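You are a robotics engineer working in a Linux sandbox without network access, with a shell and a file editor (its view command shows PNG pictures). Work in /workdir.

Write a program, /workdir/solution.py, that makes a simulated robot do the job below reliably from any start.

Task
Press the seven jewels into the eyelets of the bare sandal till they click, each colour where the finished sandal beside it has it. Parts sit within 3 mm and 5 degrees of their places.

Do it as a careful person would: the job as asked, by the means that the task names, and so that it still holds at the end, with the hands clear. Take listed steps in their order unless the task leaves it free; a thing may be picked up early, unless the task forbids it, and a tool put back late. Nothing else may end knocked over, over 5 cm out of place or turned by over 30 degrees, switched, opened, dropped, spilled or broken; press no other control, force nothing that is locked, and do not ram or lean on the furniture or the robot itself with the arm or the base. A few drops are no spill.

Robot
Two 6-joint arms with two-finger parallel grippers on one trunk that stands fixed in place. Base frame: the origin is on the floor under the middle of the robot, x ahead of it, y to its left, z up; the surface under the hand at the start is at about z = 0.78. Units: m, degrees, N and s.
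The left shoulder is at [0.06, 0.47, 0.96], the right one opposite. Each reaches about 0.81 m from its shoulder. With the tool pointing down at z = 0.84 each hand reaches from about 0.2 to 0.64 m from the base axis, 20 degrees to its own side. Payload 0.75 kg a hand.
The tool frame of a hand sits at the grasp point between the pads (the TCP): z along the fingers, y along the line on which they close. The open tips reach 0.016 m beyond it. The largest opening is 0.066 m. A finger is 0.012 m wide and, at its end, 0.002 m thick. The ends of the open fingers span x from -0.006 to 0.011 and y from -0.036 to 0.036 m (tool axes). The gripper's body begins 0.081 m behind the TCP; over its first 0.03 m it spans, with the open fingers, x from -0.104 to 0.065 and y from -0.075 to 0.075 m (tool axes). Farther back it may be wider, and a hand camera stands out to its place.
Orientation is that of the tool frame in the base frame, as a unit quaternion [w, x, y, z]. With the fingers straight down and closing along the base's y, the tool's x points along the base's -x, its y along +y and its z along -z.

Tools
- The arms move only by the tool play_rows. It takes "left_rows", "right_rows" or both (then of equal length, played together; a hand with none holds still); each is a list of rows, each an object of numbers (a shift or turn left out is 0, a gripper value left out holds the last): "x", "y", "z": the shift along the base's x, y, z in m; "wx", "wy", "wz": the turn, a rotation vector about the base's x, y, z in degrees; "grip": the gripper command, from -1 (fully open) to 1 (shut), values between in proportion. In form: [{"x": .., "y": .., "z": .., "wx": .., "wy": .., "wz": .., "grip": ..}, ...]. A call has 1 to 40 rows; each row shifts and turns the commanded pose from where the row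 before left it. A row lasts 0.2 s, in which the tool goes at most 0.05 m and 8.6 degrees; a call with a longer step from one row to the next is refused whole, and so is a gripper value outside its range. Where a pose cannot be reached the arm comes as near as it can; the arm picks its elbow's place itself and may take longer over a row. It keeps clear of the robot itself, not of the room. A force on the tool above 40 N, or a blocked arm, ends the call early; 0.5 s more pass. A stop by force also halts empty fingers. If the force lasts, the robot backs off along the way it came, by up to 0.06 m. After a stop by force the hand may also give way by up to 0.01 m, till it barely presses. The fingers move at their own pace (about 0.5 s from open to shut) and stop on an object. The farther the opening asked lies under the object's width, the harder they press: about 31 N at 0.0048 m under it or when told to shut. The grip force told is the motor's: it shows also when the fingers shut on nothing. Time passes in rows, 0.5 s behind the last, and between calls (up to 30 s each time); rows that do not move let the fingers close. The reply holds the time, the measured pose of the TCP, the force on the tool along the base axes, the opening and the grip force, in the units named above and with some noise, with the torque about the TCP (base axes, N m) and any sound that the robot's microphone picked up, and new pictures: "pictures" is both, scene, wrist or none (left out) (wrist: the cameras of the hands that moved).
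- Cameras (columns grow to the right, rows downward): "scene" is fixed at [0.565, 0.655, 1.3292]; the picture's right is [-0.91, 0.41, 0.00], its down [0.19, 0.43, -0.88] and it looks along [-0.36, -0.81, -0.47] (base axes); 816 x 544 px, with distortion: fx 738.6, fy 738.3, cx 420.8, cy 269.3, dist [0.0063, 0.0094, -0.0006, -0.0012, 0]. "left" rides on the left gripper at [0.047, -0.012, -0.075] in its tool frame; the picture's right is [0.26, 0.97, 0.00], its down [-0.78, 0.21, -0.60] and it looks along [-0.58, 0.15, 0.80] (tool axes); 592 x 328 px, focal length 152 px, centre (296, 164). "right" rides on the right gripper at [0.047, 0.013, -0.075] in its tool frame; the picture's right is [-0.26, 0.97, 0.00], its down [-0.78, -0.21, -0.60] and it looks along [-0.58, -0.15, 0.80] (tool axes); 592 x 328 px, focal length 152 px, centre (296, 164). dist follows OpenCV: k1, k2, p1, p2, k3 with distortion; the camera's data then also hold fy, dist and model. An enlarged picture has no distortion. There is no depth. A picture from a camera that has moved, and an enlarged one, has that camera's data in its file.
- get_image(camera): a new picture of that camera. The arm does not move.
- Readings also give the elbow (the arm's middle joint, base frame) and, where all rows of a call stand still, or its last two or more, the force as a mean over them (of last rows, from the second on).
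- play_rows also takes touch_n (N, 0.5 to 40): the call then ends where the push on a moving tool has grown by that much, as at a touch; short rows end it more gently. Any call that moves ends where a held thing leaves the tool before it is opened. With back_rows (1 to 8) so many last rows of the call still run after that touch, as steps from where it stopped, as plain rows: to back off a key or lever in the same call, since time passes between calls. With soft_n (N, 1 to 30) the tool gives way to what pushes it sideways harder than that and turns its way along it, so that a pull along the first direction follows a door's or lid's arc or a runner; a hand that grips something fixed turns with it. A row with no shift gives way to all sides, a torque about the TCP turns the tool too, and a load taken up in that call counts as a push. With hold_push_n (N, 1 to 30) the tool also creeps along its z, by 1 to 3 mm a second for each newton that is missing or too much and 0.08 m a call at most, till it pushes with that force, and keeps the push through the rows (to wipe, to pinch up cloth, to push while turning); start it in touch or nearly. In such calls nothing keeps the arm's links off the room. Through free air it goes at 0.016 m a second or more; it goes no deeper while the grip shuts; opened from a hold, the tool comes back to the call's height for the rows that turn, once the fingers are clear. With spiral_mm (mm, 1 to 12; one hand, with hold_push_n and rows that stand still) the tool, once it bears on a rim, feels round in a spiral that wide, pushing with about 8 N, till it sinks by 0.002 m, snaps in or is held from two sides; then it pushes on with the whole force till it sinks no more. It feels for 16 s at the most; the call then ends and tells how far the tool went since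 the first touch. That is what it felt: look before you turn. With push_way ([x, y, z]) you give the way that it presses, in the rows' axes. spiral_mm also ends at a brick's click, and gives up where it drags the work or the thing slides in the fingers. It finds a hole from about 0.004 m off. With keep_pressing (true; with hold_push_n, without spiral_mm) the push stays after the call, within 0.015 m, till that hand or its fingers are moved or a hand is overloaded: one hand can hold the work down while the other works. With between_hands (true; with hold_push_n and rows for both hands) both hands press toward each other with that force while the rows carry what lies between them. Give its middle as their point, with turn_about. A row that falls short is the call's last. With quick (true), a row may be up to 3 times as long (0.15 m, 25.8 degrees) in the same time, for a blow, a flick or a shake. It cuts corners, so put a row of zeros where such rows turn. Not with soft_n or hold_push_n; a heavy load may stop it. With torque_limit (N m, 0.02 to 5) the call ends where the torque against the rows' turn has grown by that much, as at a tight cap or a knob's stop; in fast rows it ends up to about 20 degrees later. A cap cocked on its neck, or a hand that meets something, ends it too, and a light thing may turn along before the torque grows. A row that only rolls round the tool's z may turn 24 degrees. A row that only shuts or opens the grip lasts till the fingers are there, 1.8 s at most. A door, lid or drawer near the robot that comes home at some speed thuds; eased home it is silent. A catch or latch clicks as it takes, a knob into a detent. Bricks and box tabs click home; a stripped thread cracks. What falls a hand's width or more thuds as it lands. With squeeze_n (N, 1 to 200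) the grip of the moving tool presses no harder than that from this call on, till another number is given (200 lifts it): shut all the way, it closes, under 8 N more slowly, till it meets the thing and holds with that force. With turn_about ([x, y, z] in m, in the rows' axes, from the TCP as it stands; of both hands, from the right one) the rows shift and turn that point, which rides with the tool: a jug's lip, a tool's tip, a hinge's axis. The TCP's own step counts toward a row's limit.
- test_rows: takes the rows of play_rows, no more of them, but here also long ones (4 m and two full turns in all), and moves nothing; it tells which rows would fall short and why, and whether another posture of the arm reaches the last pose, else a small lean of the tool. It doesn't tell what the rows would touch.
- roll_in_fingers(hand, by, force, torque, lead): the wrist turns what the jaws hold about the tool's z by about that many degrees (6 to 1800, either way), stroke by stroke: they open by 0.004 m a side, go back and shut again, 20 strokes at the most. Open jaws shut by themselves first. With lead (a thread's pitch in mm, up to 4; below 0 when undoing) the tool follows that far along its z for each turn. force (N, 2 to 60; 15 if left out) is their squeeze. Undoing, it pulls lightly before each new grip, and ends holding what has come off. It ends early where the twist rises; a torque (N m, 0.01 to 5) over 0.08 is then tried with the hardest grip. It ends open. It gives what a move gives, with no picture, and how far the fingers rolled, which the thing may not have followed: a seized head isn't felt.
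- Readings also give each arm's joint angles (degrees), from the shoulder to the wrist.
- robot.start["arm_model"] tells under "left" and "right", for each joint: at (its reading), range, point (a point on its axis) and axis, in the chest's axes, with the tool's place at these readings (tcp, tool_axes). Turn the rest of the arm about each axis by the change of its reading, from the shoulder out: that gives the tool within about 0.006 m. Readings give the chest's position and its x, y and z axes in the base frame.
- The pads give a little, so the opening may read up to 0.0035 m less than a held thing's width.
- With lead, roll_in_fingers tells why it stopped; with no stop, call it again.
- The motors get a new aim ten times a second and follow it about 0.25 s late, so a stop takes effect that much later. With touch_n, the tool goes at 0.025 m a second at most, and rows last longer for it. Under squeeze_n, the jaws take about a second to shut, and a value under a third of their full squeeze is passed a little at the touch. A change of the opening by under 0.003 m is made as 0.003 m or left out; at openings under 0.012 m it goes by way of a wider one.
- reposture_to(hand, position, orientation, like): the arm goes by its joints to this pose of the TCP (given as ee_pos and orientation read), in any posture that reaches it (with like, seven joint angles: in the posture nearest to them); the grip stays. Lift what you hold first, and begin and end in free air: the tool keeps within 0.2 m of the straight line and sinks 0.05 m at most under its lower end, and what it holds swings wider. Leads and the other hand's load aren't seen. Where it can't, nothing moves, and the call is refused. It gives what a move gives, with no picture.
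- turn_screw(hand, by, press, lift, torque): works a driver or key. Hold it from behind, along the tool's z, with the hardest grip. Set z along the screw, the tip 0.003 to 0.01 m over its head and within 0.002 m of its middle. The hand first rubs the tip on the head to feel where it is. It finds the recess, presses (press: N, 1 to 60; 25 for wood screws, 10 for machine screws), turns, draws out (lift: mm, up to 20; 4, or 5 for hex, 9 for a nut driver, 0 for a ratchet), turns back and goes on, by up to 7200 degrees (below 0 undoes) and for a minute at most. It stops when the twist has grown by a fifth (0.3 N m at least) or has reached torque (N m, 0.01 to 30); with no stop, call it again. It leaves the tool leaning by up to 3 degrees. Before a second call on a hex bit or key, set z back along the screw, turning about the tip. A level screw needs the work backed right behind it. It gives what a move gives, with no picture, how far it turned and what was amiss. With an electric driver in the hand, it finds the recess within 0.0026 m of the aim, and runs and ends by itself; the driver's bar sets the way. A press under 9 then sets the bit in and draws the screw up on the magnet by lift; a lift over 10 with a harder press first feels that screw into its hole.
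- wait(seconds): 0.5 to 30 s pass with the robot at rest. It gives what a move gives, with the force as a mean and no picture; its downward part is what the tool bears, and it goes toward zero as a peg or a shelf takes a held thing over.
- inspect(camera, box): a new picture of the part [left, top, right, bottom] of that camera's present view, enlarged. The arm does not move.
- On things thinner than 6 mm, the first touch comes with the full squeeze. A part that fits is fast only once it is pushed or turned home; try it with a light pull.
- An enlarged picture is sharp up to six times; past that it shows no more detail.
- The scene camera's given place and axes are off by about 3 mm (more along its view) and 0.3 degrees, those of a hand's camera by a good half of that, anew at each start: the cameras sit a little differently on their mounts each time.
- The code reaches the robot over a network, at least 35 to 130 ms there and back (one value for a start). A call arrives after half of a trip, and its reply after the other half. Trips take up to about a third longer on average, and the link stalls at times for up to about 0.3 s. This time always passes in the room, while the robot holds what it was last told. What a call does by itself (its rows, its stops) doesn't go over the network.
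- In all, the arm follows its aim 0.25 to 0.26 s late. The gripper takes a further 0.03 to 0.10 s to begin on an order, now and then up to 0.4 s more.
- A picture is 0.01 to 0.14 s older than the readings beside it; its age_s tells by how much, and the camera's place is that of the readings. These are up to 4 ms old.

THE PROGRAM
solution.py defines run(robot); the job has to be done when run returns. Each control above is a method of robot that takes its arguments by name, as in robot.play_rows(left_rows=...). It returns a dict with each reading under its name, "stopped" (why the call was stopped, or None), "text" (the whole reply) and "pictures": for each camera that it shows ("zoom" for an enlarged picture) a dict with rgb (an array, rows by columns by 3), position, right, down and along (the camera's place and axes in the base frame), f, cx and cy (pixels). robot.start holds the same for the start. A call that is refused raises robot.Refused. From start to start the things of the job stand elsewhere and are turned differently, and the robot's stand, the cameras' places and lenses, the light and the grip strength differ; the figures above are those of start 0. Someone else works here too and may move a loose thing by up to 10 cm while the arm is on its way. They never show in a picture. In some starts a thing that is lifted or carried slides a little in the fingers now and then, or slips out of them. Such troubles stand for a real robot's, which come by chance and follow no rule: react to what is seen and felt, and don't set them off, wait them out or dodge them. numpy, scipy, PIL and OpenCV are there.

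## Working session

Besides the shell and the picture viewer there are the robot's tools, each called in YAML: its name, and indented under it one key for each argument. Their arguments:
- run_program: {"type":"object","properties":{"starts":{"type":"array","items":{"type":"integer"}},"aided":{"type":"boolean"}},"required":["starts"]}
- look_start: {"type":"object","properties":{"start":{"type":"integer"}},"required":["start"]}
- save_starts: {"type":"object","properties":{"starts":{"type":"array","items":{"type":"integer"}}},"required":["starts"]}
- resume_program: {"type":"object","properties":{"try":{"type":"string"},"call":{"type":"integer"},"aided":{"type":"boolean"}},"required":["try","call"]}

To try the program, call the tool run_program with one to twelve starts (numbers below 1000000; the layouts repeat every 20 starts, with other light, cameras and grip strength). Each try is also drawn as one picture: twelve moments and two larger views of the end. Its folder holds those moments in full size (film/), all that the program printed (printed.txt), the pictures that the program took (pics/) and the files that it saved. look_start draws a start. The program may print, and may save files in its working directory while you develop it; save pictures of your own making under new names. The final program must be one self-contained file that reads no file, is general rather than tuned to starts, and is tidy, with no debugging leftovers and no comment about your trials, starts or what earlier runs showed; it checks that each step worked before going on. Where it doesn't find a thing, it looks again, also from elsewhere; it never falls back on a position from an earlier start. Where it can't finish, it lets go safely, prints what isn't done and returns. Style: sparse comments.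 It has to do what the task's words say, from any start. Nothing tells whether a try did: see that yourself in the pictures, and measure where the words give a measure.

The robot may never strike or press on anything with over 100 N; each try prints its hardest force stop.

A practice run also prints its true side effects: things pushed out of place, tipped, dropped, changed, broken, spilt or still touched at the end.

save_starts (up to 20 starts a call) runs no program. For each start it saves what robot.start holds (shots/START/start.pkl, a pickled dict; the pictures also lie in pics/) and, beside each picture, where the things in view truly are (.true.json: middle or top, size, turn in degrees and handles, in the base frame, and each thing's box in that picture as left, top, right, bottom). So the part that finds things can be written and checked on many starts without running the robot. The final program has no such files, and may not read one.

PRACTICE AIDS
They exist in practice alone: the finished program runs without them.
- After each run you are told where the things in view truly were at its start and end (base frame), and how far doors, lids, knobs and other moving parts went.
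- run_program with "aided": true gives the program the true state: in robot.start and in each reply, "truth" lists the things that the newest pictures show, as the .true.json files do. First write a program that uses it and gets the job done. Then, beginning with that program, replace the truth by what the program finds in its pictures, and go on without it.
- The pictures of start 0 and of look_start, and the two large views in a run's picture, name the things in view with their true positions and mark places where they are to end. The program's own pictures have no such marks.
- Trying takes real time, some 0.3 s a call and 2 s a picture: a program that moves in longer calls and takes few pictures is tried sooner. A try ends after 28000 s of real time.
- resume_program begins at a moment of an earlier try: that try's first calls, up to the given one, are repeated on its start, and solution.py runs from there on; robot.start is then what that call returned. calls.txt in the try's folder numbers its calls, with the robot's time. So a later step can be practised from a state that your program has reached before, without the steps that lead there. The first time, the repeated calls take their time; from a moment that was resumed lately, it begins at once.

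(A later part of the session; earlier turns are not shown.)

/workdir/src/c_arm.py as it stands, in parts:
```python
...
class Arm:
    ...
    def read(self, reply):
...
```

```bash
cd /workdir && cat src/h_job.py src/z_run.py x/dbg.py
```

```text
# ---------------------------------------------------------------- the job

class Job:
    """The right hand lifts a jewel by its pin; the left takes it over by the cup and presses it in."""

    def __init__(self, robot):
        self.robot = robot
        self.left, self.right = Hand(robot, "left"), Hand(robot, "right")
        self.strap = self.sample = self.tones = None
        self.filled, self.clicked = list(NONE_SET), list(NONE_SET)
        self.views, self.misses = [], []
        self.jewels_near = None

    @property
    def straps(self):
        return [self.strap, self.sample]

    # ------------------------------------------------------------ sandals

    def strap_view(self, strap, radius):
        view = self.left.look(strap.p, radius)
        if self.left.held is not None:
            cup = np.vstack([circle((0, 0, z), 8 * MM, 12)[0] for z in (-HALF_CUP, TOP)])
            view.plain = copy.copy(view)
            view.hidden = view.hidden.copy()
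            view.hide((view.tool * self.left.held)(cup))
        return view

    def seek_strap(self, filled, near):
        """Looks from one place after another for a strap that has just these places filled."""
        hand = self.left
        height = 0.24 if hand.held is None else 0.13
        steps = [(0, 0), (0.09, 0), (0, -0.12), (0, 0.12), (-0.07, 0), (0.09, -0.12), (0.09, 0.12), (0, 0.24), (0, -0.24)]
        for step in steps:
            place = np.r_[near[:2] + step, TABLE + STRAP_HEIGHT]
            with contextlib.suppress(Failed):
                hand.travel(hand.over(place, height))
                wide = hand.look(place, 0.13)
                for guess in strap_guesses(wide, place, 0.2):
                    strap = self.confirm_strap(wide, guess, filled)
                    if strap:
                        return strap
        raise Failed("a sandal is not to be found")

    def confirm_strap(self, wide, guess, filled):
        toe = toe_ahead(wide, guess)
        if abs(toe) < 0.2:
            return None
        guess = guess * Pose(about(UP, 180 * (toe < 0)))
        view = self.strap_view(guess, 0.06)
        strap, fit = fit_strap(view, guess, filled, 0.012, 0.07)
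        if not view.sees(view.project(strap(EYELETS))).all() or angle(strap.z, UP) > 14:
            return None
        return strap if fit > 0.52 and shows_rings(view, strap, filled) else None

    def study_sandals(self):
        self.strap = self.seek_strap(NONE_SET, np.array([0.4, 0.17]))
        self.sample = self.seek_strap(ALL_SET, self.strap.p + 0.08 * AHEAD)
        self.tones = stone_tones(self.left.look(self.sample.p, 0.05), self.sample)
        self.jewels_near = (self.strap.p + self.sample.p) / 2 - 0.3 * self.strap.R[:, 1]
        self.left.travel(self.left.rest)

    def track_strap(self, within):
        """Measures the strap anew, and with it the jewel in the hand."""
        hand = self.left
        view = self.strap_view(self.strap, 0.04 + within / 2)
        strap, fit = fit_strap(view, self.strap, self.filled, within, 0.05 if within > 0.01 else 0.025)
        if fit < 0.5 or angle(strap.z, UP) > 14:
            return False
        self.strap = strap
        if hand.held is not None:
            jewel = Jewel(view.plain, view.tool * hand.held, [0.002] * 3 + [0.1] * 3)
            if jewel.score > 0.65:
                hand.held = view.tool.inv() * jewel.pose
            else:
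                hand.see_held()
        return True

    # ------------------------------------------------------------ loose jewels

    def seek_jewels(self):
        """Yields a hand and the loose jewels that it sees, for one place to look from after another."""
        places = [np.array([x, y, TABLE + 0.015]) for x in (0.34, 0.48, 0.6) for y in np.arange(-0.5, 0.55, 0.17)]
        places.sort(key=lambda place: norm(place - self.jewels_near))
        self.views = []
        for place in [np.r_[self.jewels_near[:2] + step, TABLE + 0.015] for step in ((-0.02, 0), (0.06, -0.03))] + places:
            hand, other = (self.right, self.left) if place[1] < 0.06 else (self.left, self.right)
            try:
                self.withdraw(other)
                hand.open_to(FULL_OPENING)
                hand.travel(hand.over(place, 0.25))
            except Failed:
                continue
            view = hand.look(place, 0.11)
            self.views.append(view)
            jewels = []
            for spot in jewel_spots(view, place, 0.22, 12):
                if all(norm(spot[:2] - jewel.pose.p[:2]) > 0.017 for jewel in jewels):
                    jewel = find_jewel(view, spot, 0.007)
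                    if jewel and jewel.score > 0.42 and not self.on_a_strap(view, jewel.pose):
                        jewels.append(jewel)
            yield hand, [jewel.pose for jewel in jewels]

    def on_a_strap(self, view, jewel):
        above = view.on_level(view.project(jewel.p), TABLE + STRAP_HEIGHT)
        return angle(jewel.z, UP) < 35 and any(norm((above - strap.p)[:2]) < 0.065 for strap in self.straps)

    def plan(self, hand, jewel, neighbours):
        tried = [(part, x) for place, part, x in self.misses if norm((place - jewel.p)[:2]) < 0.02]
        parts = (PIN, CUP) if hand is self.right else (CUP,)
        return plan_grasp(hand, jewel, parts, [jewel.p + d for d in neighbours], self.straps, tried)

    def fetch(self):
        """Takes up the loose jewel that is easiest to take."""
        for _, jewels in self.seek_jewels():
            choices = []
            for jewel in jewels:
                neighbours = [other.p - jewel.p for other in jewels if 0 < norm(other.p - jewel.p) < 0.06]
                failures = sum(norm((place - jewel.p)[:2]) < 0.025 for place, _, _ in self.misses)
                for hand in (self.right, self.left):
                    cost = self.plan(hand, jewel, neighbours)[0] + 40 * failures + 30 * (hand is self.left)
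                    if cost < np.inf and failures < 6:
                        choices.append((cost, hand, jewel, neighbours))
                        if cost < 100:
                            break
            if choices:
                return self.pick(*min(choices, key=lambda choice: choice[0])[1:])
        raise Failed("no more jewels are to be found")

    def pick(self, hand, jewel, neighbours):
        self.withdraw(self.left if hand is self.right else self.right)
        self.misses.append([jewel.p, None, UP])
        hand.open_to(FULL_OPENING)
        hand.travel(hand.over(jewel.p, 0.11))
        jewel = hand.see(jewel.p, 0.028).pose
        if jewel.p[2] > TABLE + 0.055 and angle(jewel.z, UP) < 25:
            raise Failed("that jewel is already set")
        cost, *plan = self.plan(hand, jewel, neighbours)
        if cost == np.inf:
            raise Failed("the jewel is out of reach")
        tool, grasp = plan
        self.misses[-1][1:] = grasp.part, tool.R[:, 0]
        hand.move(grasp.tool(jewel, tool.R, 0.09))
        hand.take(jewel, grasp, tool.R)
        hand.shift(0.012 * UP, pace=0.006)
        hand.shift(0.015 * UP)
        if not hand.holds(grasp.part):
            raise Failed("the jewel slipped out")
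        self.misses.pop()

    def lay(self, hand):
        """Lays the held jewel on its side where the right hand can take it by the pin."""
        with contextlib.suppress(Failed):
            hand.see_held()
        spot = free_spot(self.views, {hand, self.right}, self.straps)
        cost, *plan = plan_laying(hand, spot, self.straps)
        if cost == np.inf:
            raise Failed("there is no way to lay the jewel down")
        self.withdraw(self.left if hand is self.right else self.right)
        hand.travel(plan[0].shifted(0.035 * UP))
        hand.push(3, -UP, 3.6)
        hand.open_to(0.024)
        hand.play([], rest=3)
        hand.shift(0.02 * UP - 0.02 * hand.pose.z, pace=0.012)

    def hand_over(self):
        giver, taker = self.right, self.left
        held = giver.see_held().local
        pitch = angle(held.z, -UP)
        lean = pitch / 2
        drop = 0.075 * np.sin(np.radians(lean)) - 0.094 * np.cos(np.radians(lean))
        place = np.array([np.clip(self.strap.p[0] + 0.05, 0.36, 0.48), np.clip(self.strap.p[1] - 0.16, -0.04, 0.03),
                          TABLE + 0.12 + max(drop, 0.0)])
        R = about(AHEAD, lean) @ about(UP, -90) @ DOWN
        R = turn_onto(R @ held.z, about(AHEAD, -lean) @ UP) @ R
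        self.withdraw(taker)
        giver.travel(Pose(R, place - R @ held.p))
        giver.see_held()
        jewel, R = giver.pose * giver.held, about(AHEAD, -lean) @ DOWN
        grasp = Grasp(CUP, 0, 28 * MM)
        taker.open_to(FULL_OPENING)
        taker.move(grasp.tool(jewel, R, 0.085))
        jewel = taker.see(jewel.p, 0.035, jewel.z).pose
        taker.take(jewel, grasp, R)
        giver.open_to(0.016)
        giver.shift(-0.05 * giver.pose.z, pace=0.02)
        self.withdraw(giver)

    # ------------------------------------------------------------ setting

    def eyelet_for(self, tone):
        gaps = np.array([norm(chroma(tone) - chroma(other)) for other in self.tones])
        alike = [k for k in range(len(EYELETS)) if gaps[k] < gaps.min() + 0.3 and not self.filled[k]]
        return min(alike, key=lambda k: gaps[k], default=None)

    def above(self, k, local, height):
        """Tool pose that holds the local pose that high over its seat, the fingers closing along the sandal."""
        R = self.strap.R @ DOWN
        R = R if R[0, 0] < 0 else R @ about(UP, 180)
        R = turn_onto(R @ local.z, self.strap.z) @ R
        return Pose(R, self.strap(EYELETS[k] + SEAT + height * UP) - R @ local.p)

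    def offset(self, k):
        return self.strap.inv()((self.left.pose * self.left.held).p) - EYELETS[k] - SEAT

    def come_over(self, k, local):
        hand = self.left
        hand.travel(self.above(k, local, 0.06))
        if not self.track_strap(0.025):
            self.strap = self.seek_strap(self.filled, self.strap.p)
            hand.travel(self.above(k, local, 0.06))
            if not self.track_strap(0.025):
                raise Failed("the sandal is not where it was")

    def close_in(self, k, local, height, within):
        self.left.move(self.above(k, local, height), pace=0.015)
        if not self.track_strap(within):
            raise Failed("the sandal is not where it was")

    def set_jewel(self):
        hand = self.left
        jewel = hand.see_held()
        k = self.eyelet_for(jewel.tone) if jewel.tone is not None else None
        if k is None or angle(hand.held.z, -UP) > 20:
            return self.lay(hand)
        self.withdraw(self.right)
        self.come_over(k, hand.held)
        self.close_in(k, hand.held, PIN_LENGTH + 0.018, 0.008)
        for leeway in (0.7, 0.8, 1.0, 1.3):
            self.close_in(k, hand.held, PIN_LENGTH + 0.004, 0.005)
            if norm(self.offset(k)[:2]) < leeway * MM:
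                break
        self.close_in(k, hand.held, 0.0, 0.008)
        if self.offset(k)[2] > 4.5 * MM or norm(self.offset(k)[:2]) > 2.5 * MM:
            raise Failed("the pin missed the eyelet")
        self.clicked[k] = self.press((13, 16))
        hand.open_to(0.025)
        self.filled[k] = True
        hand.shift(0.03 * self.strap.z, pace=0.015)
        if not self.clicked[k]:
            self.clicked[k] = self.press_with_tips(k)

    def press(self, forces):
        hand = self.left
        hand.heard = ""
        for force in forces:
            hand.push(force, -self.strap.z, 2.6)
            if "snap" in hand.heard:
                return True
        return False

    def press_with_tips(self, k):
        hand = self.left
        local = Pose(DOWN, (PAD, 0, TIP + TOP))
        hand.play([], grip=1, rest=3)
        self.come_over(k, local)
        self.close_in(k, local, 0.015, 0.008)
        self.close_in(k, local, 0.004, 0.005)
        hand.move(self.above(k, local, 0.001))
        clicked = self.press((13, 18))
        hand.shift(0.03 * self.strap.z, pace=0.015)
        return clicked

    # ------------------------------------------------------------ course of the work

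    def withdraw(self, hand):
        if norm(hand.pose.p - hand.rest.p) > 0.03:
            hand.travel(hand.rest)

    def back_off(self):
        """After a step that did not work: the hands go back the way they came, keeping what they hold."""
        for hand in (self.left, self.right):
            with contextlib.suppress(Failed, self.robot.Refused):
                if not (hand.holds(PIN) or hand.holds(CUP)):
                    hand.held = None
                if hand.held is None or hand.pose.p[2] < TABLE + 0.1:
                    hand.shift(-0.04 * hand.pose.z, pace=0.015)

    def step(self):
        if self.tones is None:
            self.study_sandals()
        elif self.left.holds(CUP):
            self.set_jewel()
        elif self.right.holds(PIN):
            self.hand_over()
        elif self.right.holds(CUP):
            self.lay(self.right)
        else:
            self.left.held = self.right.held = None
            self.fetch()

    def work(self):
        for hand in (self.left, self.right):
            hand.calibrate()
        setbacks = 0
        for _ in range(120):
            if all(self.filled) or setbacks > 12:
                break
            try:
                self.step()
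            except (Failed, self.robot.Refused) as trouble:
                print("trying again:", trouble)
                setbacks += 1
                self.back_off()
        for hand in (self.left, self.right):
            self.withdraw(hand)


def run(robot):
    Job(robot).work()
import time,traceback,pickle
_LOGF=[]
ROB=[None]
def P(*a):
    r=ROB[0]; _LOGF.append('%4d %6.1f '%(r.n,r.t)+' '.join(str(x) for x in a))
def wrap(obj,name,after=None,before=None):
    f=getattr(obj,name) if not isinstance(obj,dict) else obj[name]
    def g(*a,**k):
        if before: before(*a,**k)
        try: r=f(*a,**k)
        except Failed as e:
            if name in('step',): P('FAILED',e)
            raise
        if after: after(r,*a,**k)
        return r
    if isinstance(obj,dict): obj[name]=g
    else: setattr(obj,name,g)
def mm(v): return np.round(np.asarray(v)*1e3,1)
G=globals(); SURVEY=[False]; KEEP=[]
def keep(kind,view,**k):
    KEEP.append(dict(kind=kind,n=_N[0],jpg=cv2.imencode('.jpg',np.asarray(view.raw,np.uint8),[1,96])[1],f=view.f,c=view.c,R=view.pose.R,p=view.pose.p,hidden=cv2.imencode('.png',view.hidden)[1],**k))
def _fj(J,view,place,within,axis=None,cone=180):
    if view.depth(place)>0.23:
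        if J: P('    spot',mm(place),round(J.score,2),'tilt %.0f'%angle(J.pose.z,UP))
        return
    if J is None: P('  n%d no jewel'%_N[0]); note(view,[],'none'); return
    loc=view.tool.inv()*J.pose
    P('  n%d jewel s%.2f fit%.2f'%(_N[0],J.score,J.fit),'at',mm(J.pose.p),'tilt %.0f'%angle(J.pose.z,UP),'local',mm(loc.p),loc.z,'tone',None if J.tone is None else np.round(J.tone))
    keep('jewel',view,place=place,within=within,axis=axis,cone=cone,JR=J.pose.R,Jp=J.pose.p,score=J.score)
    note(view,[(jewel_outline,J.pose)],'s%.2f'%J.score)
wrap(G,'find_jewel',_fj)
def _fs(r,view,guess,filled,within,lean):
    P('  n%d strap s%.2f'%(_N[0],r[1]),mm(r[0].p),np.degrees(turn_of(r[0].R)),''.join('x' if f else 'o' for f in filled))
    keep('strap',view,gR=guess.R,gp=guess.p,filled=list(filled),within=within,lean=lean,SR=r[0].R,Sp=r[0].p,score=r[1])
    note(view,[(lambda e:joined(strap_parts(filled,e)),r[0])],'strap %.2f'%r[1])
wrap(G,'fit_strap',_fs)
wrap(G,'fit_parts',lambda r,view,parts,guess,*a:P('  calib',round(r[1],2),mm((guess.inv()*r[0]).p)) if parts.func is finger_parts else None)
def _js(r,view,place,*a): P('  n%d survey'%_N[0],mm(place)); keep('survey',view,place=place); note(view,[(lambda e:circle(0,.012,20),Pose(np.eye(3),p)) for p in r],'survey')
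wrap(G,'jewel_spots',_js)
def _sg(r,view,place,*a): P('  n%d guesses'%_N[0],mm(place),[(mm(g.p),round(toe_ahead(view,g),2)) for g in r]); keep('wide',view,place=place); note(view,[(lambda e:joined(strap_parts(NONE_SET,e)),g) for g in r],'wide')
wrap(G,'strap_guesses',_sg)
wrap(G,'shows_rings',lambda r,*a:P('  rings',r))
wrap(G,'stone_tones',lambda r,*a:P('  tones',np.round(r).astype(int).tolist()))
wrap(G,'free_spot',lambda r,*a:P('  spot',mm(r)))
wrap(G,'plan_laying',lambda r,h,*a:P('  laying cost %.0f'%r[0],*(['tooltilt %.0f jeweltilt %.0f'%(angle(r[1].z,-UP),angle((r[1]*h.held).z,UP))] if len(r)>1 else [])))
for n in('step','study_sandals','fetch','pick','lay','hand_over','set_jewel','press_with_tips','seek_strap','back_off','review'):
    if hasattr(Job,n): wrap(Job,n,before=(lambda n:lambda *a:P(n.upper(),*[x.side for x in a if isinstance(x,Hand)]) if n!='step' else None)(n))
wrap(Job,'eyelet_for',lambda r,s,t:P('  eyelet',r,np.array([norm(chroma(t)-chroma(o)) for o in s.tones])))
wrap(Job,'close_in',lambda r,s,k,l,h,w:P('  offset h%.0f'%(h*1e3),mm(s.strap.inv()((s.left.pose*(s.left.held or l)).p)-EYELETS[k]-SEAT),'F',s.left.force,'held',s.left.held and mm(s.left.held.p)))
wrap(Hand,'take',before=lambda h,j,g,R:P(' take',h.side,g.part,g.pitch,'tilt %.0f'%angle(R[:,2],-UP),'want',mm(g.local.p),'q',np.round(np.degrees(h.chain.posture(g.tool(j,R)))) if h.chain.posture(g.tool(j,R)) is not None else None))
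wrap(Grasp,'misfit',lambda r,*a:P('  misfit %.2f'%r))
wrap(Arm,'play',lambda r,h,poses,grip=None,rest=0,**o:P('  ',h.side,'grip',grip,o,'w %.1f'%(h.width*1e3),'F',h.force,mm(h.pose.p)) if grip==1 or 'hold_push_n' in o else None)
wrap(Arm,'move',lambda r,h,goal,*a,**k:P('  !! far off',h.side,mm(h.pose.to(goal)[:3]),'F',h.force) if norm(h.pose.to(goal)[:3])>0.012 else None)
class Spy:
    def __init__(s,robot): s._r=robot; s.n=0; s.t=0
    def __getattr__(s,name):
        f=getattr(s._r,name)
        if name in('start','Refused'): return f
        def g(**k):
            r=f(**k); s.n+=1; s.t=r.get('time',s.t)
            odd={a:b for a,b in r.items() if a=='heard' or 'reach' in a or (a=='stopped' and b)}
            if odd: P('  !!',name,odd)
            return r
        return g
def run(robot):
    robot=ROB[0]=Spy(robot); t=time.process_time(); job=Job(robot)
    try: job.work()
    except Exception: P(traceback.format_exc()); print(traceback.format_exc()[-600:])
    finally:
        open('log.txt','w').write('\n'.join(_LOGF)); pickle.dump(KEEP,open('keep.pkl','wb'))
        print('clicked',sum(job.clicked),'filled',sum(job.filled),'cpu %.0f'%(time.process_time()-t))
```

```bash
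cd /workdir && cat x/lib.py dev.py lg.py mont.py; grep -v '    spot' runs/017_start7/log.txt | cut -c1-190 | head -150
```

```text
import pickle,os
np.set_printoptions(precision=2,suppress=True,linewidth=200)
DOWN_=np.diag([-1.,1,-1])
LOG=[];_N=[0]
def save(): pickle.dump(LOG,open('log.pkl','wb'))
def note(view,items,text):
    im=np.ascontiguousarray(np.clip(view.raw,0,255).astype(np.uint8)).copy()
    for outline,pose in items:
        X,T,w=outline(pose.inv()(view.pose.p))
        for u in view.project(pose(X)): cv2.circle(im,(int((u[0]-.5)*16),int((u[1]-.5)*16)),9,(255,0,255),-1,cv2.LINE_AA,4)
    im[cv2.morphologyEx(view.hidden,cv2.MORPH_GRADIENT,np.ones((2,2)))>0]=(0,255,255)
    text='%d %s'%(_N[0],text)
    cv2.putText(im,text,(2,14),0,0.5,(0,0,0),3); cv2.putText(im,text,(2,14),0,0.5,(255,255,255),1)
    cv2.imwrite('n%03d.jpg'%_N[0],im[...,::-1],[1,90]); _N[0]+=1
def show(tag,h,r):
    extra={k:v for k,v in r.items() if not k.startswith(('left_','right_','chest','text','time','pictures','truth','stopped'))}
    print(tag,h.side,h.pose.p*1e3,'w',h.width,r[h.side+'_finger_force'],'F',h.force,r['stopped'],extra)
class Spy:
    def __init__(s,robot): s._r=robot; s.n=0; s.t=0; s.last=robot.start
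    def __getattr__(s,name):
        f=getattr(s._r,name)
        if name in('start','Refused'): return f
        def g(**k):
            r=f(**k); s.n+=1; s.t=r.get('time',s.t); s.last=r
            odd={a:b for a,b in r.items() if a=='heard' or 'reach' in a or (a=='stopped' and b)}
            if odd: print('   !!',s.n,name,odd)
            return r
        return g
import glob,pickle,sys
for _f in sorted(glob.glob('/workdir/src/*.py')): exec(compile(open(_f).read(),_f,'exec'))
np.set_printoptions(precision=2,suppress=True,linewidth=200)
def qm(q): return Rotation.from_quat([q[1],q[2],q[3],q[0]]).as_matrix()
def mkview(p,pose=None): return View(p['rgb'],p['f'],(p['cx'],p['cy']),pose or pose_of_picture(p))
def draw(view,outline,pose,im=None,col=(255,0,255),k=1):
    im=np.clip(view.raw,0,255).astype(np.uint8).copy() if im is None else im
    X,T,w=outline(pose.inv()(view.pose.p))
    for u in view.project(pose(X)): cv2.circle(im,(int((u[0]*k-.5)*16),int((u[1]*k-.5)*16)),10,col,-1,cv2.LINE_AA,4)
    return im
def sheet(ims,cols,scale=1,out='/workdir/v/m.png'):
    h=max(i.shape[0] for i in ims);w=max(i.shape[1] for i in ims)
    W=np.zeros((h*((len(ims)+cols-1)//cols),w*cols,3),np.uint8)
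    for k,i in enumerate(ims): W[k//cols*h:k//cols*h+i.shape[0],k%cols*w:k%cols*w+i.shape[1]]=np.clip(i if i.ndim==3 else i[...,None],0,255)
    if scale!=1: W=cv2.resize(W,None,fx=scale,fy=scale,interpolation=cv2.INTER_AREA)
    cv2.imwrite(out,W[...,::-1])
def label(im,s,y=12):
    im=np.ascontiguousarray(im); cv2.putText(im,s,(2,y),0,0.42,(0,0,0),3); cv2.putText(im,s,(2,y),0,0.42,(255,255,255),1); return im
import sys,re
# lg.py RUN [before]: context of failures
L=[l for l in open(f'/workdir/runs/{sys.argv[1]}/log.txt').read().split('\n') if '    spot' not in l]
n=int(sys.argv[2]) if len(sys.argv)>2 else 4
show=set()
for i,l in enumerate(L):
    if 'FAILED' in l or ('!!' in l and 'snap' not in l) or 'Traceback' in l:
        show|=set(range(max(0,i-n),i+1))
        for j in range(i,max(0,i-25),-1):
            if ' take ' in L[j]: show.add(j); break
p=-2
for i in sorted(show):
    if i!=p+1: print('--')
    p=i; print(re.sub(r'\s+',' ',re.sub(r" tone .*|, 'push_way[^}]*",'',L[i]))[:150])
import sys
from PIL import Image, ImageDraw
def mont(out,files,cols=2,scale=1.0):
    ims=[Image.open(f).convert('RGB') for f in files]
    ims=[i.resize((int(i.width*scale),int(i.height*scale))) for i in ims]
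    w=max(i.width for i in ims);h=max(i.height for i in ims)
    W=Image.new('RGB',(w*cols,h*((len(ims)+cols-1)//cols)))
    for k,(i,f) in enumerate(zip(ims,files)):
        ImageDraw.Draw(i).text((3,3),f.split('/')[-1],fill=(255,0,255))
        W.paste(i,((k%cols)*w,(k//cols)*h))
    W.save(out)
if __name__=='__main__':
    mont('/workdir/v/m.png',sys.argv[3:],int(sys.argv[1]),float(sys.argv[2]))
   3    3.5   calib 0.66 [-3.7 -1.1  1.7]
   6    7.2   calib 0.73 [ 0.1 -0.4 -4.3]
   6    7.2 STUDY_SANDALS
   6    7.2 SEEK_STRAP
   8   10.5   n0 guesses [400. 170. 849.] [(array([448.3, 269.2, 849. ]), 0.53), (array([322.3, 270.8, 849. ]), 0.48), (array([377.3, 246.8, 877.5]), 0.0), (array([545.8, 249.8, 849. ]), 0.0
   9   10.5   n1 strap s0.35 [449.1 268.6 853. ] [ 0.31 -2.41  1.66] ooooooo
  10   10.5   n2 strap s0.96 [323.1 268.2 853.6] [-1.09  1.66 -0.93] ooooooo
  10   10.5   rings True
  10   10.5 SEEK_STRAP
  12   13.4   n3 guesses [403.1 268.2 849. ] [(array([448.4, 265.4, 849. ]), 0.53), (array([322.4, 268.4, 849. ]), 0.49), (array([376.1, 276.8, 878. ]), 0.0), (array([497.9, 238.4, 849. ]), 
  13   13.4   n4 strap s0.87 [445.7 264.7 849.8] [-0.55  0.79 -0.95] xxxxxxx
  13   13.4   rings True
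  14   13.4   tones [[198, 75, 79], [227, 221, 211], [225, 218, 208], [79, 170, 110], [76, 170, 109], [76, 103, 192], [75, 103, 192]]
  15   17.0 FETCH
  18   20.9   n5 survey [359.7 -33.5 795. ]
  18   20.9 PICK right
  21   27.2   n6 jewel s0.87 fit0.90 at [378.4 -70.  797.7] tilt 94 local [25.9 11.4 92.1] [0.25 0.97 0.07] tone [191. 191. 183.]
  22   30.9  take right pin 100 tilt 6 want [17.6  0.  11.8] q [ 48.  38.  83.   6.  56. 120.]
  25   33.8   n7 jewel s0.85 fit0.87 at [377.2 -67.  797.4] tilt 93 local [29.2  0.4 52.1] [ 0.99 -0.02  0.15] tone [217. 217. 211.]
  27   35.5   n8 jewel s0.92 fit0.94 at [376.6 -65.7 798.8] tilt 93 local [20.7 -1.6 28.9] [ 0.98 -0.    0.18] tone [207. 208. 202.]
  29   37.4   n9 jewel s0.81 fit0.82 at [376.3 -65.5 797.6] tilt 95 local [18.1 -0.7 12.3] [ 0.98 -0.01  0.21] tone [192. 193. 187.]
  29   37.4   misfit 0.46
  30   39.7    right grip 1 {'squeeze_n': 6} w 4.1 F [-6.25 -7.52  2.17] [381.8 -83.3 807.5]
  31   41.1    right grip 1 {'squeeze_n': 200} w 3.3 F [-5.71 -6.91  1.74] [381.9 -83.3 807.4]
  33   44.6 HAND_OVER
  34   44.6   n10 jewel s0.85 fit0.85 at [378.3 -61.1 826.9] tilt 92 local [18.  -0.4 11.2] [ 0.99 -0.01  0.16] tone [213. 215. 211.]
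  37   49.6   n11 jewel s0.81 fit0.82 at [374.   29.8 899.1] tilt 50 local [18.1 -0.2 11.1] [ 0.99 -0.01  0.16] tone [203. 204. 198.]
  40   53.8   n12 jewel s0.86 fit0.96 at [382.2  24.6 906.7] tilt 48 local [  9.6 -13.2  92.3] [ 0.04 -0.01 -1.  ] tone [206. 202. 198.]
  40   53.8  take left cup 0 tilt 50 want [ 3.5  0.  14. ] q [42. 24. 98. 62. 38. -2.]
  43   56.9   n13 jewel s0.85 fit0.87 at [382.3  24.1 905.3] tilt 49 local [ 7.8 -3.9 54.3] [-0.01  0.02 -1.  ] tone [210. 208. 203.]
  45   58.6   n14 jewel s0.88 fit0.89 at [382.9  23.7 904.8] tilt 49 local [ 5.5 -0.3 29.4] [-0.02  0.   -1.  ] tone [221. 218. 213.]
  47   60.6   n15 jewel s0.85 fit0.87 at [383.2  23.8 904.9] tilt 49 local [ 2.5  0.  13.8] [-0. -0. -1.] tone [191. 190. 185.]
  47   60.6   misfit 0.43
  48   63.1    left grip 1 {'squeeze_n': 6} w 15.2 F [-4.61  4.11  1.45] [385.6  32.7 913.9]
  49   64.5    left grip 1 {'squeeze_n': 200} w 14.4 F [-5.56  4.62  1.25] [385.7  32.6 914. ]
  52   73.2 SET_JEWEL
  53   73.2   n16 jewel s0.94 fit0.95 at [384.4  22.7 905.4] tilt 49 local [ 1.1  0.2 12.5] [-0.  0. -1.] tone [160. 162. 160.]
  53   73.2   eyelet 1 [0.69 0.04 0.05 0.48 0.5  0.6  0.61]
  55   76.6   n17 strap s0.98 [324.5 268.3 851.7] [-1.23  0.76 -0.32] ooooooo
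  56   76.6   n18 jewel s0.95 fit0.96 at [353.6 269.4 924.9] tilt 2 local [ 1.4  0.2 12.1] [-0.   -0.01 -1.  ] tone [159. 156. 144.]
  58   79.0   n19 strap s0.95 [325.4 268.9 851.8] [-0.88  0.53 -0.17] ooooooo
  59   79.0   n20 jewel s0.94 fit0.96 at [352.8 269.5 879.4] tilt 1 local [ 1.2  0.3 12.4] [ 0. -0. -1.] tone [178. 173. 162.]
  59   79.0   offset h25 [-0.8  0.1 24.1] F [ 1.8 -0.4  4.3] held [ 1.2  0.3 12.4]
  61   81.0   n21 strap s0.91 [325.7 269.1 851.5] [-0.56  0.69 -0.12] ooooooo
  62   81.0   n22 jewel s0.95 fit0.97 at [352.3 270.  865.6] tilt 1 local [ 1.2  0.3 12.3] [ 0. -0. -1.] tone [172. 168. 160.]
  62   81.0   offset h11 [-1.3  1.  10.8] F [-0.5  0.8  2.5] held [ 1.2  0.3 12.3]
  64   82.9   n23 strap s0.95 [325.8 268.9 851.6] [-0.73  0.78 -0.16] ooooooo
  65   82.9   n24 jewel s0.90 fit0.92 at [353.6 269.6 866. ] tilt 1 local [ 1.2  0.2 12.3] [ 0. -0. -1.] tone [165. 161. 153.]
  65   82.9   offset h11 [-0.3  0.6 10.9] F [ 5.1 -3.  -1.9] held [ 1.2  0.2 12.3]
  67   84.9   n25 strap s0.94 [326.1 269.3 851.8] [-0.56  0.66 -0.08] ooooooo
  67   84.9   offset h0 [-0.2 -0.5  0.8] F [-1.7  1.7  4.6] held [ 1.4  0.2 11.8]
  68   88.2   !! play_rows {'heard': 'snap'}
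  68   88.2    left grip None {'hold_push_n': 13, 'push_way': [-0.011506773260809563, -0.009718292112705277, -0.9998865680503645]} w 14.4 F [-1.69  2.66 14.52] [356.5 268.8 864.3]
  70   92.2 FETCH
  75  100.4   n26 survey [359.7 -33.5 795. ]
  75  100.4 PICK right
  78  107.0   n27 jewel s0.91 fit0.92 at [286.  -67.2 794.4] tilt 95 local [19.6  7.9 97.1] [0.96 0.28 0.09] tone [ 77. 152. 100.]
  79  109.3  take right pin 100 tilt 5 want [17.6  0.  11.8] q [57. 35. 89.  5. 58. 70.]
  82  112.4   n28 jewel s0.81 fit0.82 at [283.  -64.8 798.7] tilt 92 local [28.4  4.4 47.5] [ 0.99 -0.01  0.11] tone [ 56. 143.  86.]
  84  114.1   n29 jewel s0.87 fit0.89 at [282.1 -64.4 799.5] tilt 92 local [20.8 -2.3 27.5] [ 0.98 -0.01  0.18] tone [ 52. 143.  86.]
  86  116.0   n30 jewel s0.83 fit0.85 at [282.5 -63.9 798.7] tilt 94 local [18.5  2.9 15.8] [ 0.98 -0.    0.2 ] tone [ 71. 148.  90.]
  86  116.0   misfit 2.19
  88  117.6   n31 jewel s0.85 fit0.86 at [282.8 -63.6 798.3] tilt 95 local [18.9  3.  15.1] [0.98 0.01 0.2 ] tone [ 76. 159.  98.]
  88  117.6   misfit 1.95
  88  117.6 FAILED something is in the fingers' way
  88  117.6 BACK_OFF
  90  121.8 FETCH
  95  129.5   n32 survey [359.7 -33.5 795. ]
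  95  129.5 PICK right
  98  136.0   n33 jewel s0.89 fit0.91 at [ 453.7 -103.2  782.8] tilt 86 local [ 19.6  10.5 116.8] [-0.08 -0.99 -0.07] tone [37. 95. 50.]
  99  140.2  take right pin 86 tilt 0 want [19.6  0.   8.4] q [ 45.  51.  60.   0.  68. -50.]
 102  143.4   n34 jewel s0.84 fit0.87 at [ 453.  -100.4  787.4] tilt 89 local [22.2 -2.7 39.8] [ 1.   -0.01 -0.03] tone [33. 89. 48.]
 104  145.1   n35 jewel s0.88 fit0.91 at [452.4 -99.6 787.9] tilt 88 local [20.7  0.9 26. ] [ 1.   -0.   -0.08] tone [38. 88. 47.]
 106  147.0   n36 jewel s0.86 fit0.90 at [452.5 -99.1 787.9] tilt 89 local [20.4  3.  19.1] [ 1.    0.   -0.07] tone [41. 94. 51.]
 106  147.0   misfit 5.04
 106  147.0 FAILED something is in the fingers' way
 106  147.0 BACK_OFF
 108  151.1 FETCH
 113  160.4   n37 survey [359.7 -33.5 795. ]
 113  160.4 PICK right
 117  168.5   n38 jewel s0.87 fit0.87 at [338.  -71.4 797.2] tilt 93 local [28.5  6.9 93.9] [0.9  0.43 0.06] tone [187.  76.  75.]
 118  171.2  take right pin 100 tilt 7 want [17.6  0.  11.8] q [50. 39. 81.  8. 62. 72.]
 121  174.2   n39 jewel s0.83 fit0.84 at [336.  -69.2 798. ] tilt 91 local [27.5  2.8 52.1] [ 0.99 -0.    0.14] tone [186.  72.  70.]
 123  175.8   n40 jewel s0.87 fit0.88 at [335.3 -68.1 799.5] tilt 92 local [20.5 -0.2 27.3] [ 0.98 -0.01  0.19] tone [182.  68.  65.]
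 125  177.7   n41 jewel s0.79 fit0.80 at [335.5 -67.8 797.9] tilt 94 local [18.   1.5 13.2] [ 0.98 -0.01  0.21] tone [184.  73.  66.]
 125  177.7   misfit 0.92
 126  179.8    right grip 1 {'squeeze_n': 6} w 4.1 F [-0.63 -1.58  6.5 ] [352.9 -77.9 807.9]
 127  181.2    right grip 1 {'squeeze_n': 200} w 3.3 F [-4.08 -6.21  6.07] [353.1 -78.1 807.9]
 129  184.7 HAND_OVER
 130  184.7   n42 jewel s0.86 fit0.87 at [334.3 -69.9 823.5] tilt 93 local [18.4 -1.  13.1] [ 0.98 -0.08  0.19] tone [199.  73.  75.]
 133  191.5   n43 jewel s0.90 fit0.92 at [376.   29.6 898.8] tilt 52 local [18.8 -0.9 11.7] [ 0.98 -0.07  0.19] tone [164.  80.  78.]
 136  196.0   n44 jewel s0.95 fit0.97 at [385.5  22.1 904.9] tilt 48 local [  8.1 -11.   99.2] [ 0.2  -0.07 -0.98] tone [197.  79.  83.]
 136  196.0  take left cup 0 tilt 51 want [ 3.5  0.  14. ] q [ 45.  21. 103.  64.  25.  -2.]
 139  199.3   n45 jewel s0.92 fit0.93 at [385.   23.2 902.9] tilt 50 local [ 8.3 -1.8 53.2] [-0.21  0.05 -0.98] tone [204.  74.  81.]
 141  201.2   n46 jewel s0.91 fit0.93 at [385.2  23.3 904.6] tilt 50 local [ 5.2 -0.4 27.6] [-0. -0. -1.] tone [186.  57.  65.]
 143  203.1   n47 jewel s0.91 fit0.92 at [385.2  23.4 904.6] tilt 50 local [ 4.7 -0.5 14.1] [-0.  0. -1.] tone [155.  40.  49.]
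 143  203.1   misfit 0.59
 144  205.6    left grip 1 {'squeeze_n': 6} w 15.2 F [-4.76  4.4   1.9 ] [391.   33.6 914. ]
 145  207.0    left grip 1 {'squeeze_n': 200} w 14.8 F [-6.05  5.43  1.98] [391.1  33.5 914.1]
 148  215.8 SET_JEWEL
 149  215.8   n48 jewel s0.95 fit0.96 at [385.9  22.5 904.8] tilt 50 local [ 5.3  0.3 13.5] [-0.01 -0.   -1.  ] tone [169.  47.  57.]
 149  215.8   eyelet 0 [0.17 0.8  0.8  1.29 1.3  1.3  1.31]
 151  219.1   n49 strap s0.98 [324.2 267.8 851.1] [-0.62  0.69 -0.36] oxooooo
 153  221.3   n50 strap s0.96 [325.2 268.6 850.9] [-0.44  0.8  -0.22] oxooooo
 153  221.3   offset h25 [-2.   0.8 23.9] F [ 1.6 -0.2  4.8] held [ 5.4  0.3 13.4]
 155  223.0   n51 strap s0.94 [325.5 268.7 851.4] [-0.63  0.74 -0.26] oxooooo
 155  223.0   offset h11 [-0.4 -0.6 10.4] F [ 0.  -0.6  4.5] held [ 5.6  0.2 12.8]
 157  224.7   n52 strap s0.94 [325.4 268.6 851.5] [-0.62  0.71 -0.26] oxooooo
 157  224.7   offset h11 [-0.3  1.4 10.5] F [ 5.3 -5.2 -2.7] held [ 5.5  0.2 13.2]
 159  226.4   n53 strap s0.95 [325.5 268.7 851.4] [-0.63  0.56 -0.26] oxooooo
 159  226.4   offset h11 [-2.   1.2 10.8] F [ 3.5 -2.5 -4.3] held [ 5.5  0.3 13. ]
 161  228.2   n54 strap s0.94 [325.4 268.6 851.3] [-0.6   0.62 -0.25] oxooooo
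 161  228.2   offset h11 [-1.1  0.4 11.4] F [ 2.2 -2.5 -3.9] held [ 5.7  0.2 12.6]
 163  229.9   n55 strap s0.94 [325.9 268.9 851.5] [-0.63  0.5  -0.2 ] oxooooo
 163  229.9   offset h0 [0.4 0.1 0.9] F [ 2.  -0.1  7.5] held [ 5.7  0.2 12.5]
 164  233.2    left grip None {'hold_push_n': 13, 'push_way': [-0.008663695174683295, -0.011059427188120358, -0.9999013098582229]} w 14.8 F [-0.74  1.31 15.18] [333.  268.6 868.1]
 165  236.4    left grip None {'hold_push_n': 16, 'push_way': [-0.008663695174683295, -0.011059427188120358, -0.9999013098582229]} w 14.8 F [-0.43  1.17 17.45] [333.5 268.2 865.1]
 167  240.3 PRESS_WITH_TIPS
 168  241.7    left grip 1 {} w 0.0 F [-0.72  0.08 -5.89] [332.8 269.  890.5]
 170  243.5   n56 strap s0.91 [324.7 267.2 851.4] [-1.12  1.25 -0.65] xxooooo
 172  245.6   n57 strap s0.88 [325.8 267.9 851.1] [-0.92  0.99 -0.45] xxooooo
 172  245.6   offset h15 [-2.2 -0.2 14.8] F [ 0.8 -0.9  4.2] held None
 174  247.3   n58 strap s0.84 [326.2 268.1 851.4] [-0.61  1.19 -0.42] xxooooo
 174  247.3   offset h4 [-1.5  1.4  2.6] F [-5.5  4.5  0.9] held None
 176  252.2   !! play_rows {'heard': 'snap'}
 176  252.2    left grip None {'hold_push_n': 13, 'push_way': [-0.020726518955656432, -0.010562160690683347, -0.9997293894717333]} w 0.0 F [-6.28  5.26 16.31] [330.5 267.8 879.4]
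 177  253.9 FETCH
 181  260.2   n59 survey [359.7 -33.5 795. ]
 181  260.2 PICK right
 184  266.4   n60 jewel s0.90 fit0.92 at [293.9  44.3 796.3] tilt 90 local [27.4 10.9 99.4] [0.4  0.91 0.09] tone [222. 223. 215.]
 185  269.9  take right pin 93 tilt 3 want [18.7  0.  10.2] q [ 63.  49.  62.   2.  68. 129.]
 188  273.0   n61 jewel s0.91 fit0.93 at [293.4  45.8 799. ] tilt 93 local [28.5  1.8 47.1] [0.99 0.01 0.1 ] tone [202. 202. 196.]
 190  274.7   n62 jewel s0.91 fit0.92 at [293.3  46.6 800.2] tilt 93 local [21.3 -0.4 26.4] [1.   0.01 0.04] tone [195. 195. 190.]
 192  276.6   n63 jewel s0.90 fit0.91 at [292.7  46.9 800. ] tilt 93 local [17.4 -4.5 21.6] [ 1.   -0.    0.07] tone [209. 210. 203.]
 192  276.6   misfit 5.57
 192  276.6 FAILED something is in the fingers' way
 192  276.6 BACK_OFF
 194  280.6 FETCH
 199  289.1   n64 survey [359.7 -33.5 795. ]
 199  289.1 PICK right
 203  296.4   n65 jewel s0.90 fit0.92 at [398.5  64.  795.4] tilt 91 local [32.9 13.4 89.5] [-0.77  0.57  0.27] tone [ 91. 106. 158.]
 204  303.8  take right pin 107 tilt 16 want [17.2  0.  14. ] q [  60.   54.   55.   -7.   57. -154.]
 207  306.9   n66 jewel s0.88 fit0.90 at [400.3  65.6 799. ] tilt 90 local [26.7  0.3 53. ] [ 0.96 -0.01  0.27] tone [ 81.  91. 136.]
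 209  308.6   n67 jewel s0.88 fit0.90 at [399.3  66.4 800.6] tilt 90 local [20.4 -1.3 27.5] [ 0.96 -0.    0.29] tone [ 92. 102. 151.]
 211  310.4   n68 jewel s0.81 fit0.83 at [398.9  66.5 800.7] tilt 91 local [17.  -0.9 14.2] [ 0.95 -0.01  0.32] tone [ 84.  90. 144.]
 211  310.4   misfit 0.41
 212  312.3    right grip 1 {'squeeze_n': 6} w 4.4 F [-4.99 -7.9   2.15] [383.5  53.2 809. ]
 213  313.7    right grip 1 {'squeeze_n': 200} w 3.7 F [-4.45 -6.81  2.94] [383.8  53.1 808.9]
 215  317.2 HAND_OVER
 216  317.2   n69 jewel s0.93 fit0.94 at [402.4  68.4 828.2] tilt 92 local [17.  -0.4 14.5] [ 0.95 -0.02  0.33] tone [ 71.  83. 144.]
```

View /workdir/start0/pics/000_scene.png

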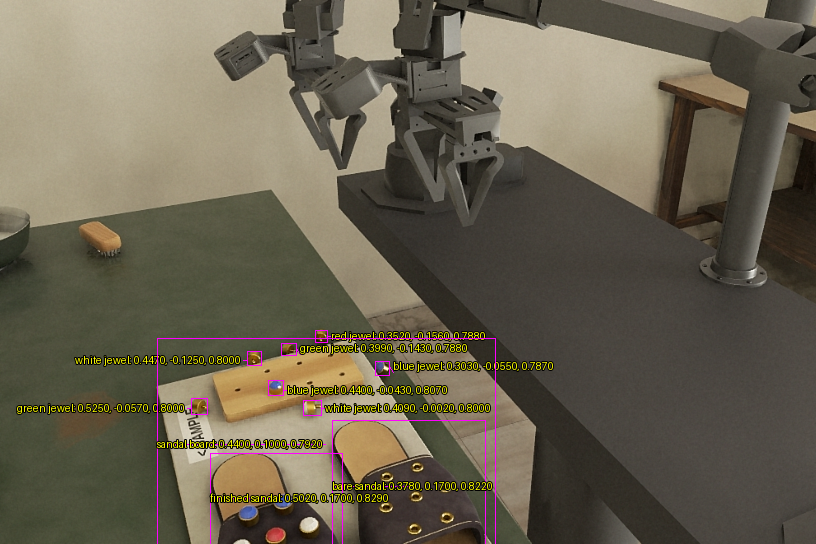

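```bash
cd /workdir/runs/017_start7 && python3 /workdir/mont.py 3 0.75 n005.jpg n027.jpg n030.jpg n033.jpg n034.jpg n036.jpg n060.jpg n061.jpg n063.jpg
```

```text
(no output)
```

View /workdir/v/m.png

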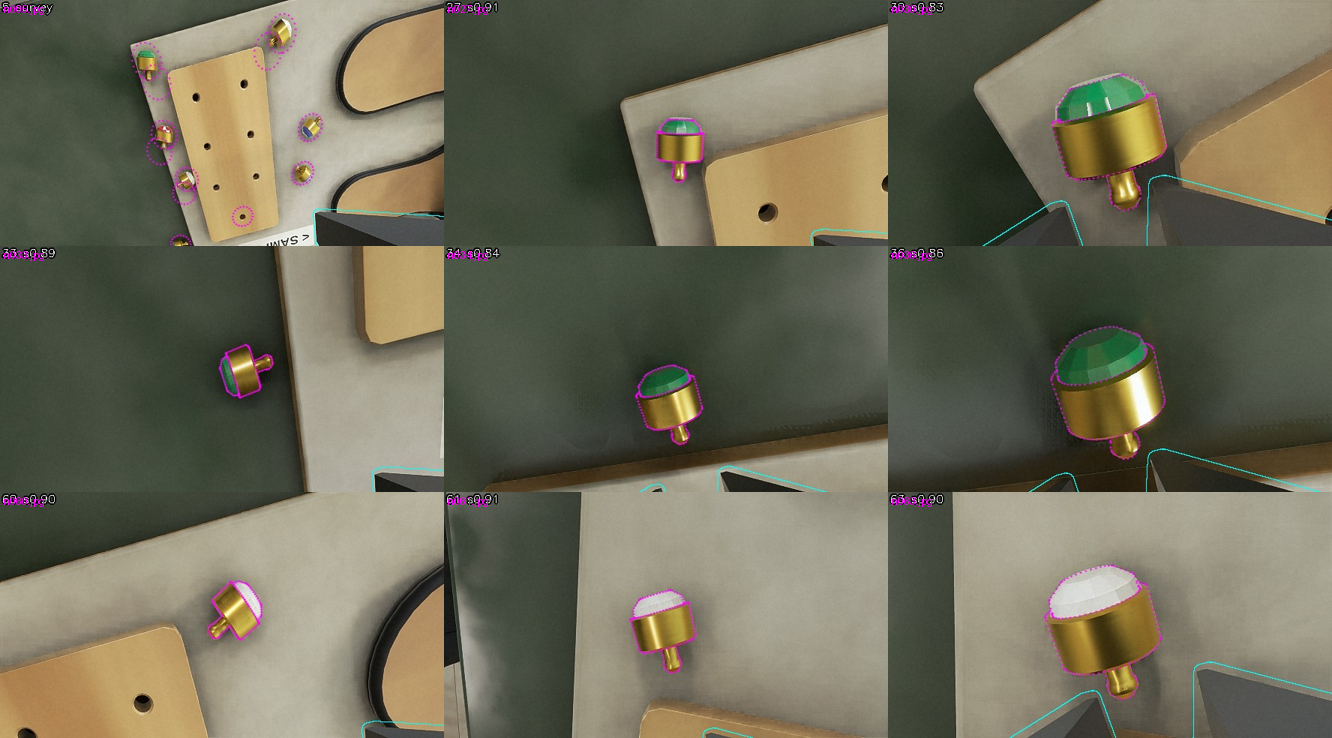

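```bash
cd /workdir && cat p1.py s1.py; ls runs | head -50; python3 - <<'E'
import json,glob
f=sorted(glob.glob('/workdir/shots/7/pics/*.true.json'))
print(f); print(open(f[-1]).read()[:2500])
E
```

```text
exec(open('dev.py').read())
import time,json,collections
class Rb: pass
for s in range(20):
    r=Rb(); r.start=pickle.load(open(f'shots/{s}/start.pkl','rb')); L,R=Hand(r,'left'),Hand(r,'right')
    T={}
    for f in glob.glob(f'shots/{s}/pics/*.true.json'):
        for t in [v for v in json.load(open(f)).values() if isinstance(v,list)][0]: T[(t['name'],tuple(t['centre']))]=t
    T=list(T.values()); B=np.array(([t['centre'] for t in T if t['name']=='sandal board']+[np.add(t['centre'],[.062,-.07,-.03]) for t in T if t['name']=='bare sandal']+[[.44,.1,.792]])[0])
    straps=[Pose(np.eye(3),B+[-.062,.122,.058]),Pose(np.eye(3),B+[.062,.122,.058])]
    J=[t for t in T if 'jewel' in t['name']]; out=[]; t0=time.time()
    for t in J:
        j=Pose(about(UP,t['yaw'])@about(LEFT,t['tilt']),t['centre'])
        b=plan_grasp(R,j,(PIN,CUP),[np.array(o['centre']) for o in J if o is not t],straps,[])
        out.append('%d:'%t['tilt']+('none' if len(b)==1 else '%s%d t%.0f c%.0f'%(b[2].part[0],b[2].pitch,angle(b[1].z,-UP),b[0])))
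        if len(b)>1 and b[2].part==CUP:
            R.held=b[2].local; l=plan_laying(R,B+[-.02,-.32,0],straps); out[-1]+='>%.0f'%angle((l[1]*R.held).z,UP)
    print(s,' | '.join(out),'%.1fs'%(time.time()-t0), R.strain(R.rest),L.strain(L.rest))
exec(open('dev.py').read())
import time
ims=[]
for s in (1,2,3,4,6,8,10,13):
    L=pickle.load(open(f'runs/006_start{s}/log.pkl','rb'))
    Z=[r['pictures']['zoom'] for r in L if str(r.get('tag','')).startswith('survey') and 'zoom' in r['pictures']]
    v=mkview(Z[0]); t=time.time()
    G=strap_guesses(v,np.array([.42,.18,.852]),0.22); t1=time.time()-t
    im=None;out=[]
    for g in G:
        p,a=fit_strap(v,g,NONE_SET,0.01,0.07); q,b=fit_strap(v,g,ALL_SET,0.01,0.07)
        out.append((np.round(p.p*1e3),round(a,2),round(b,2),round(toe_ahead(v,p),2),round(np.degrees(turn_of(g.R))[2])))
        im=draw(v,lambda e:joined(strap_parts(NONE_SET if a>b else ALL_SET,e)),p if a>b else q,im)
    print(s,round(t1,1),out)
    v=mkview(Z[1]); t=time.time()
    S=jewel_spots(v,np.array([.42,-.13,.795]),0.22,14); t1=time.time()-t
    im=v.raw.copy();sc=[]
    for k,p in enumerate(S):
        J=find_jewel(v,p,0.007); sc.append(J.score); u=v.project(p)
        cv2.putText(im,'%d:%d'%(k,J.score*100),(int(u[0])+6,int(u[1])-6),0,0.4,(255,255,255) if J.score>.4 else (255,0,255),1); cv2.circle(im,(int(u[0]),int(u[1])),1,(255,0,255),-1)
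    print('   ',round(t1,1),round(time.time()-t,1),np.array(sc)); ims.append(im[:,100:560])
sheet(ims,4,1)
002_start0
003_start0
004_start0
005_start14
006_start1
006_start10
006_start13
006_start2
006_start3
006_start4
006_start6
006_start8
007_start1
007_start2
008_start1
008_start2
008_start3
009_start1
010_start2
010_start3
011_start14
012_start14
013_start14
014_start14
015_start14
016_start14
016_start7
017_start7
['/workdir/shots/7/pics/000_left.true.json', '/workdir/shots/7/pics/000_right.true.json', '/workdir/shots/7/pics/000_scene.true.json']
{"time_s": 0.0, "things": [{"name": "red jewel", "centre": [0.333, -0.075, 0.8], "size": [0.016, 0.016, 0.019], "yaw": 139.0, "tilt": 90, "foot_top_z": [0.792, 0.808], "box": [327, 342, 343, 356]}, {"name": "white jewel", "centre": [0.285, 0.042, 0.8], "size": [0.016, 0.016, 0.019], "yaw": 98.0, "tilt": 90, "foot_top_z": [0.792, 0.808], "box": [430, 360, 446, 374]}, {"name": "white jewel", "centre": [0.376, -0.067, 0.8], "size": [0.016, 0.016, 0.019], "yaw": 94.0, "tilt": 90, "foot_top_z": [0.792, 0.808], "box": [308, 370, 325, 384]}, {"name": "green jewel", "centre": [0.281, -0.07, 0.8], "size": [0.016, 0.016, 0.019], "yaw": 150.0, "tilt": 90, "foot_top_z": [0.792, 0.808], "box": [357, 315, 371, 329]}, {"name": "green jewel", "centre": [0.452, -0.096, 0.788], "size": [0.016, 0.016, 0.019], "yaw": -83.0, "tilt": 90, "foot_top_z": [0.78, 0.796], "box": [247, 408, 264, 424]}, {"name": "blue jewel", "centre": [0.358, 0.071, 0.8], "size": [0.016, 0.016, 0.019], "yaw": -38.0, "tilt": 90, "foot_top_z": [0.792, 0.808], "box": [414, 416, 431, 431]}, {"name": "blue jewel", "centre": [0.4, 0.059, 0.8], "size": [0.016, 0.016, 0.019], "yaw": 41.0, "tilt": 90, "foot_top_z": [0.792, 0.808], "box": [385, 438, 399, 456]}, {"name": "bare sandal",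 "centre": [0.328, 0.22, 0.822], "size": [0.25, 0.103, 0.061], "yaw": 90.0, "tilt": 0, "foot_top_z": [0.792, 0.853], "box": [451, 402, 673, 549]}, {"name": "sandal board", "centre": [0.39, 0.15, 0.792], "size": [0.46, 0.25, 0.024], "yaw": -90.0, "tilt": 0, "foot_top_z": [0.78, 0.804], "box": [227, 319, 719, 549]}, {"name": "finished sandal", "centre": [0.452, 0.22, 0.829], "size": [0.25, 0.103, 0.073], "yaw": 90.0, "tilt": 0, "foot_top_z": [0.792, 0.865], "box": [384, 488, 580, 549]}, {"name": "olive duster", "centre": [0.606, 0.284, 0.793], "corners": [[0.67, 0.248, 0.782], [0.668, 0.346, 0.781], [0.549, 0.325, 0.782], [0.577, 0.225, 0.798]], "top_z": 0.819, "own_corners": [[0.668, 0.346, 0.781], [0.549, 0.325, 0.782], [0.549, 0.254, 0.782], [0.67, 0.248, 0.782]], "lies_open": 0.36}]}
```

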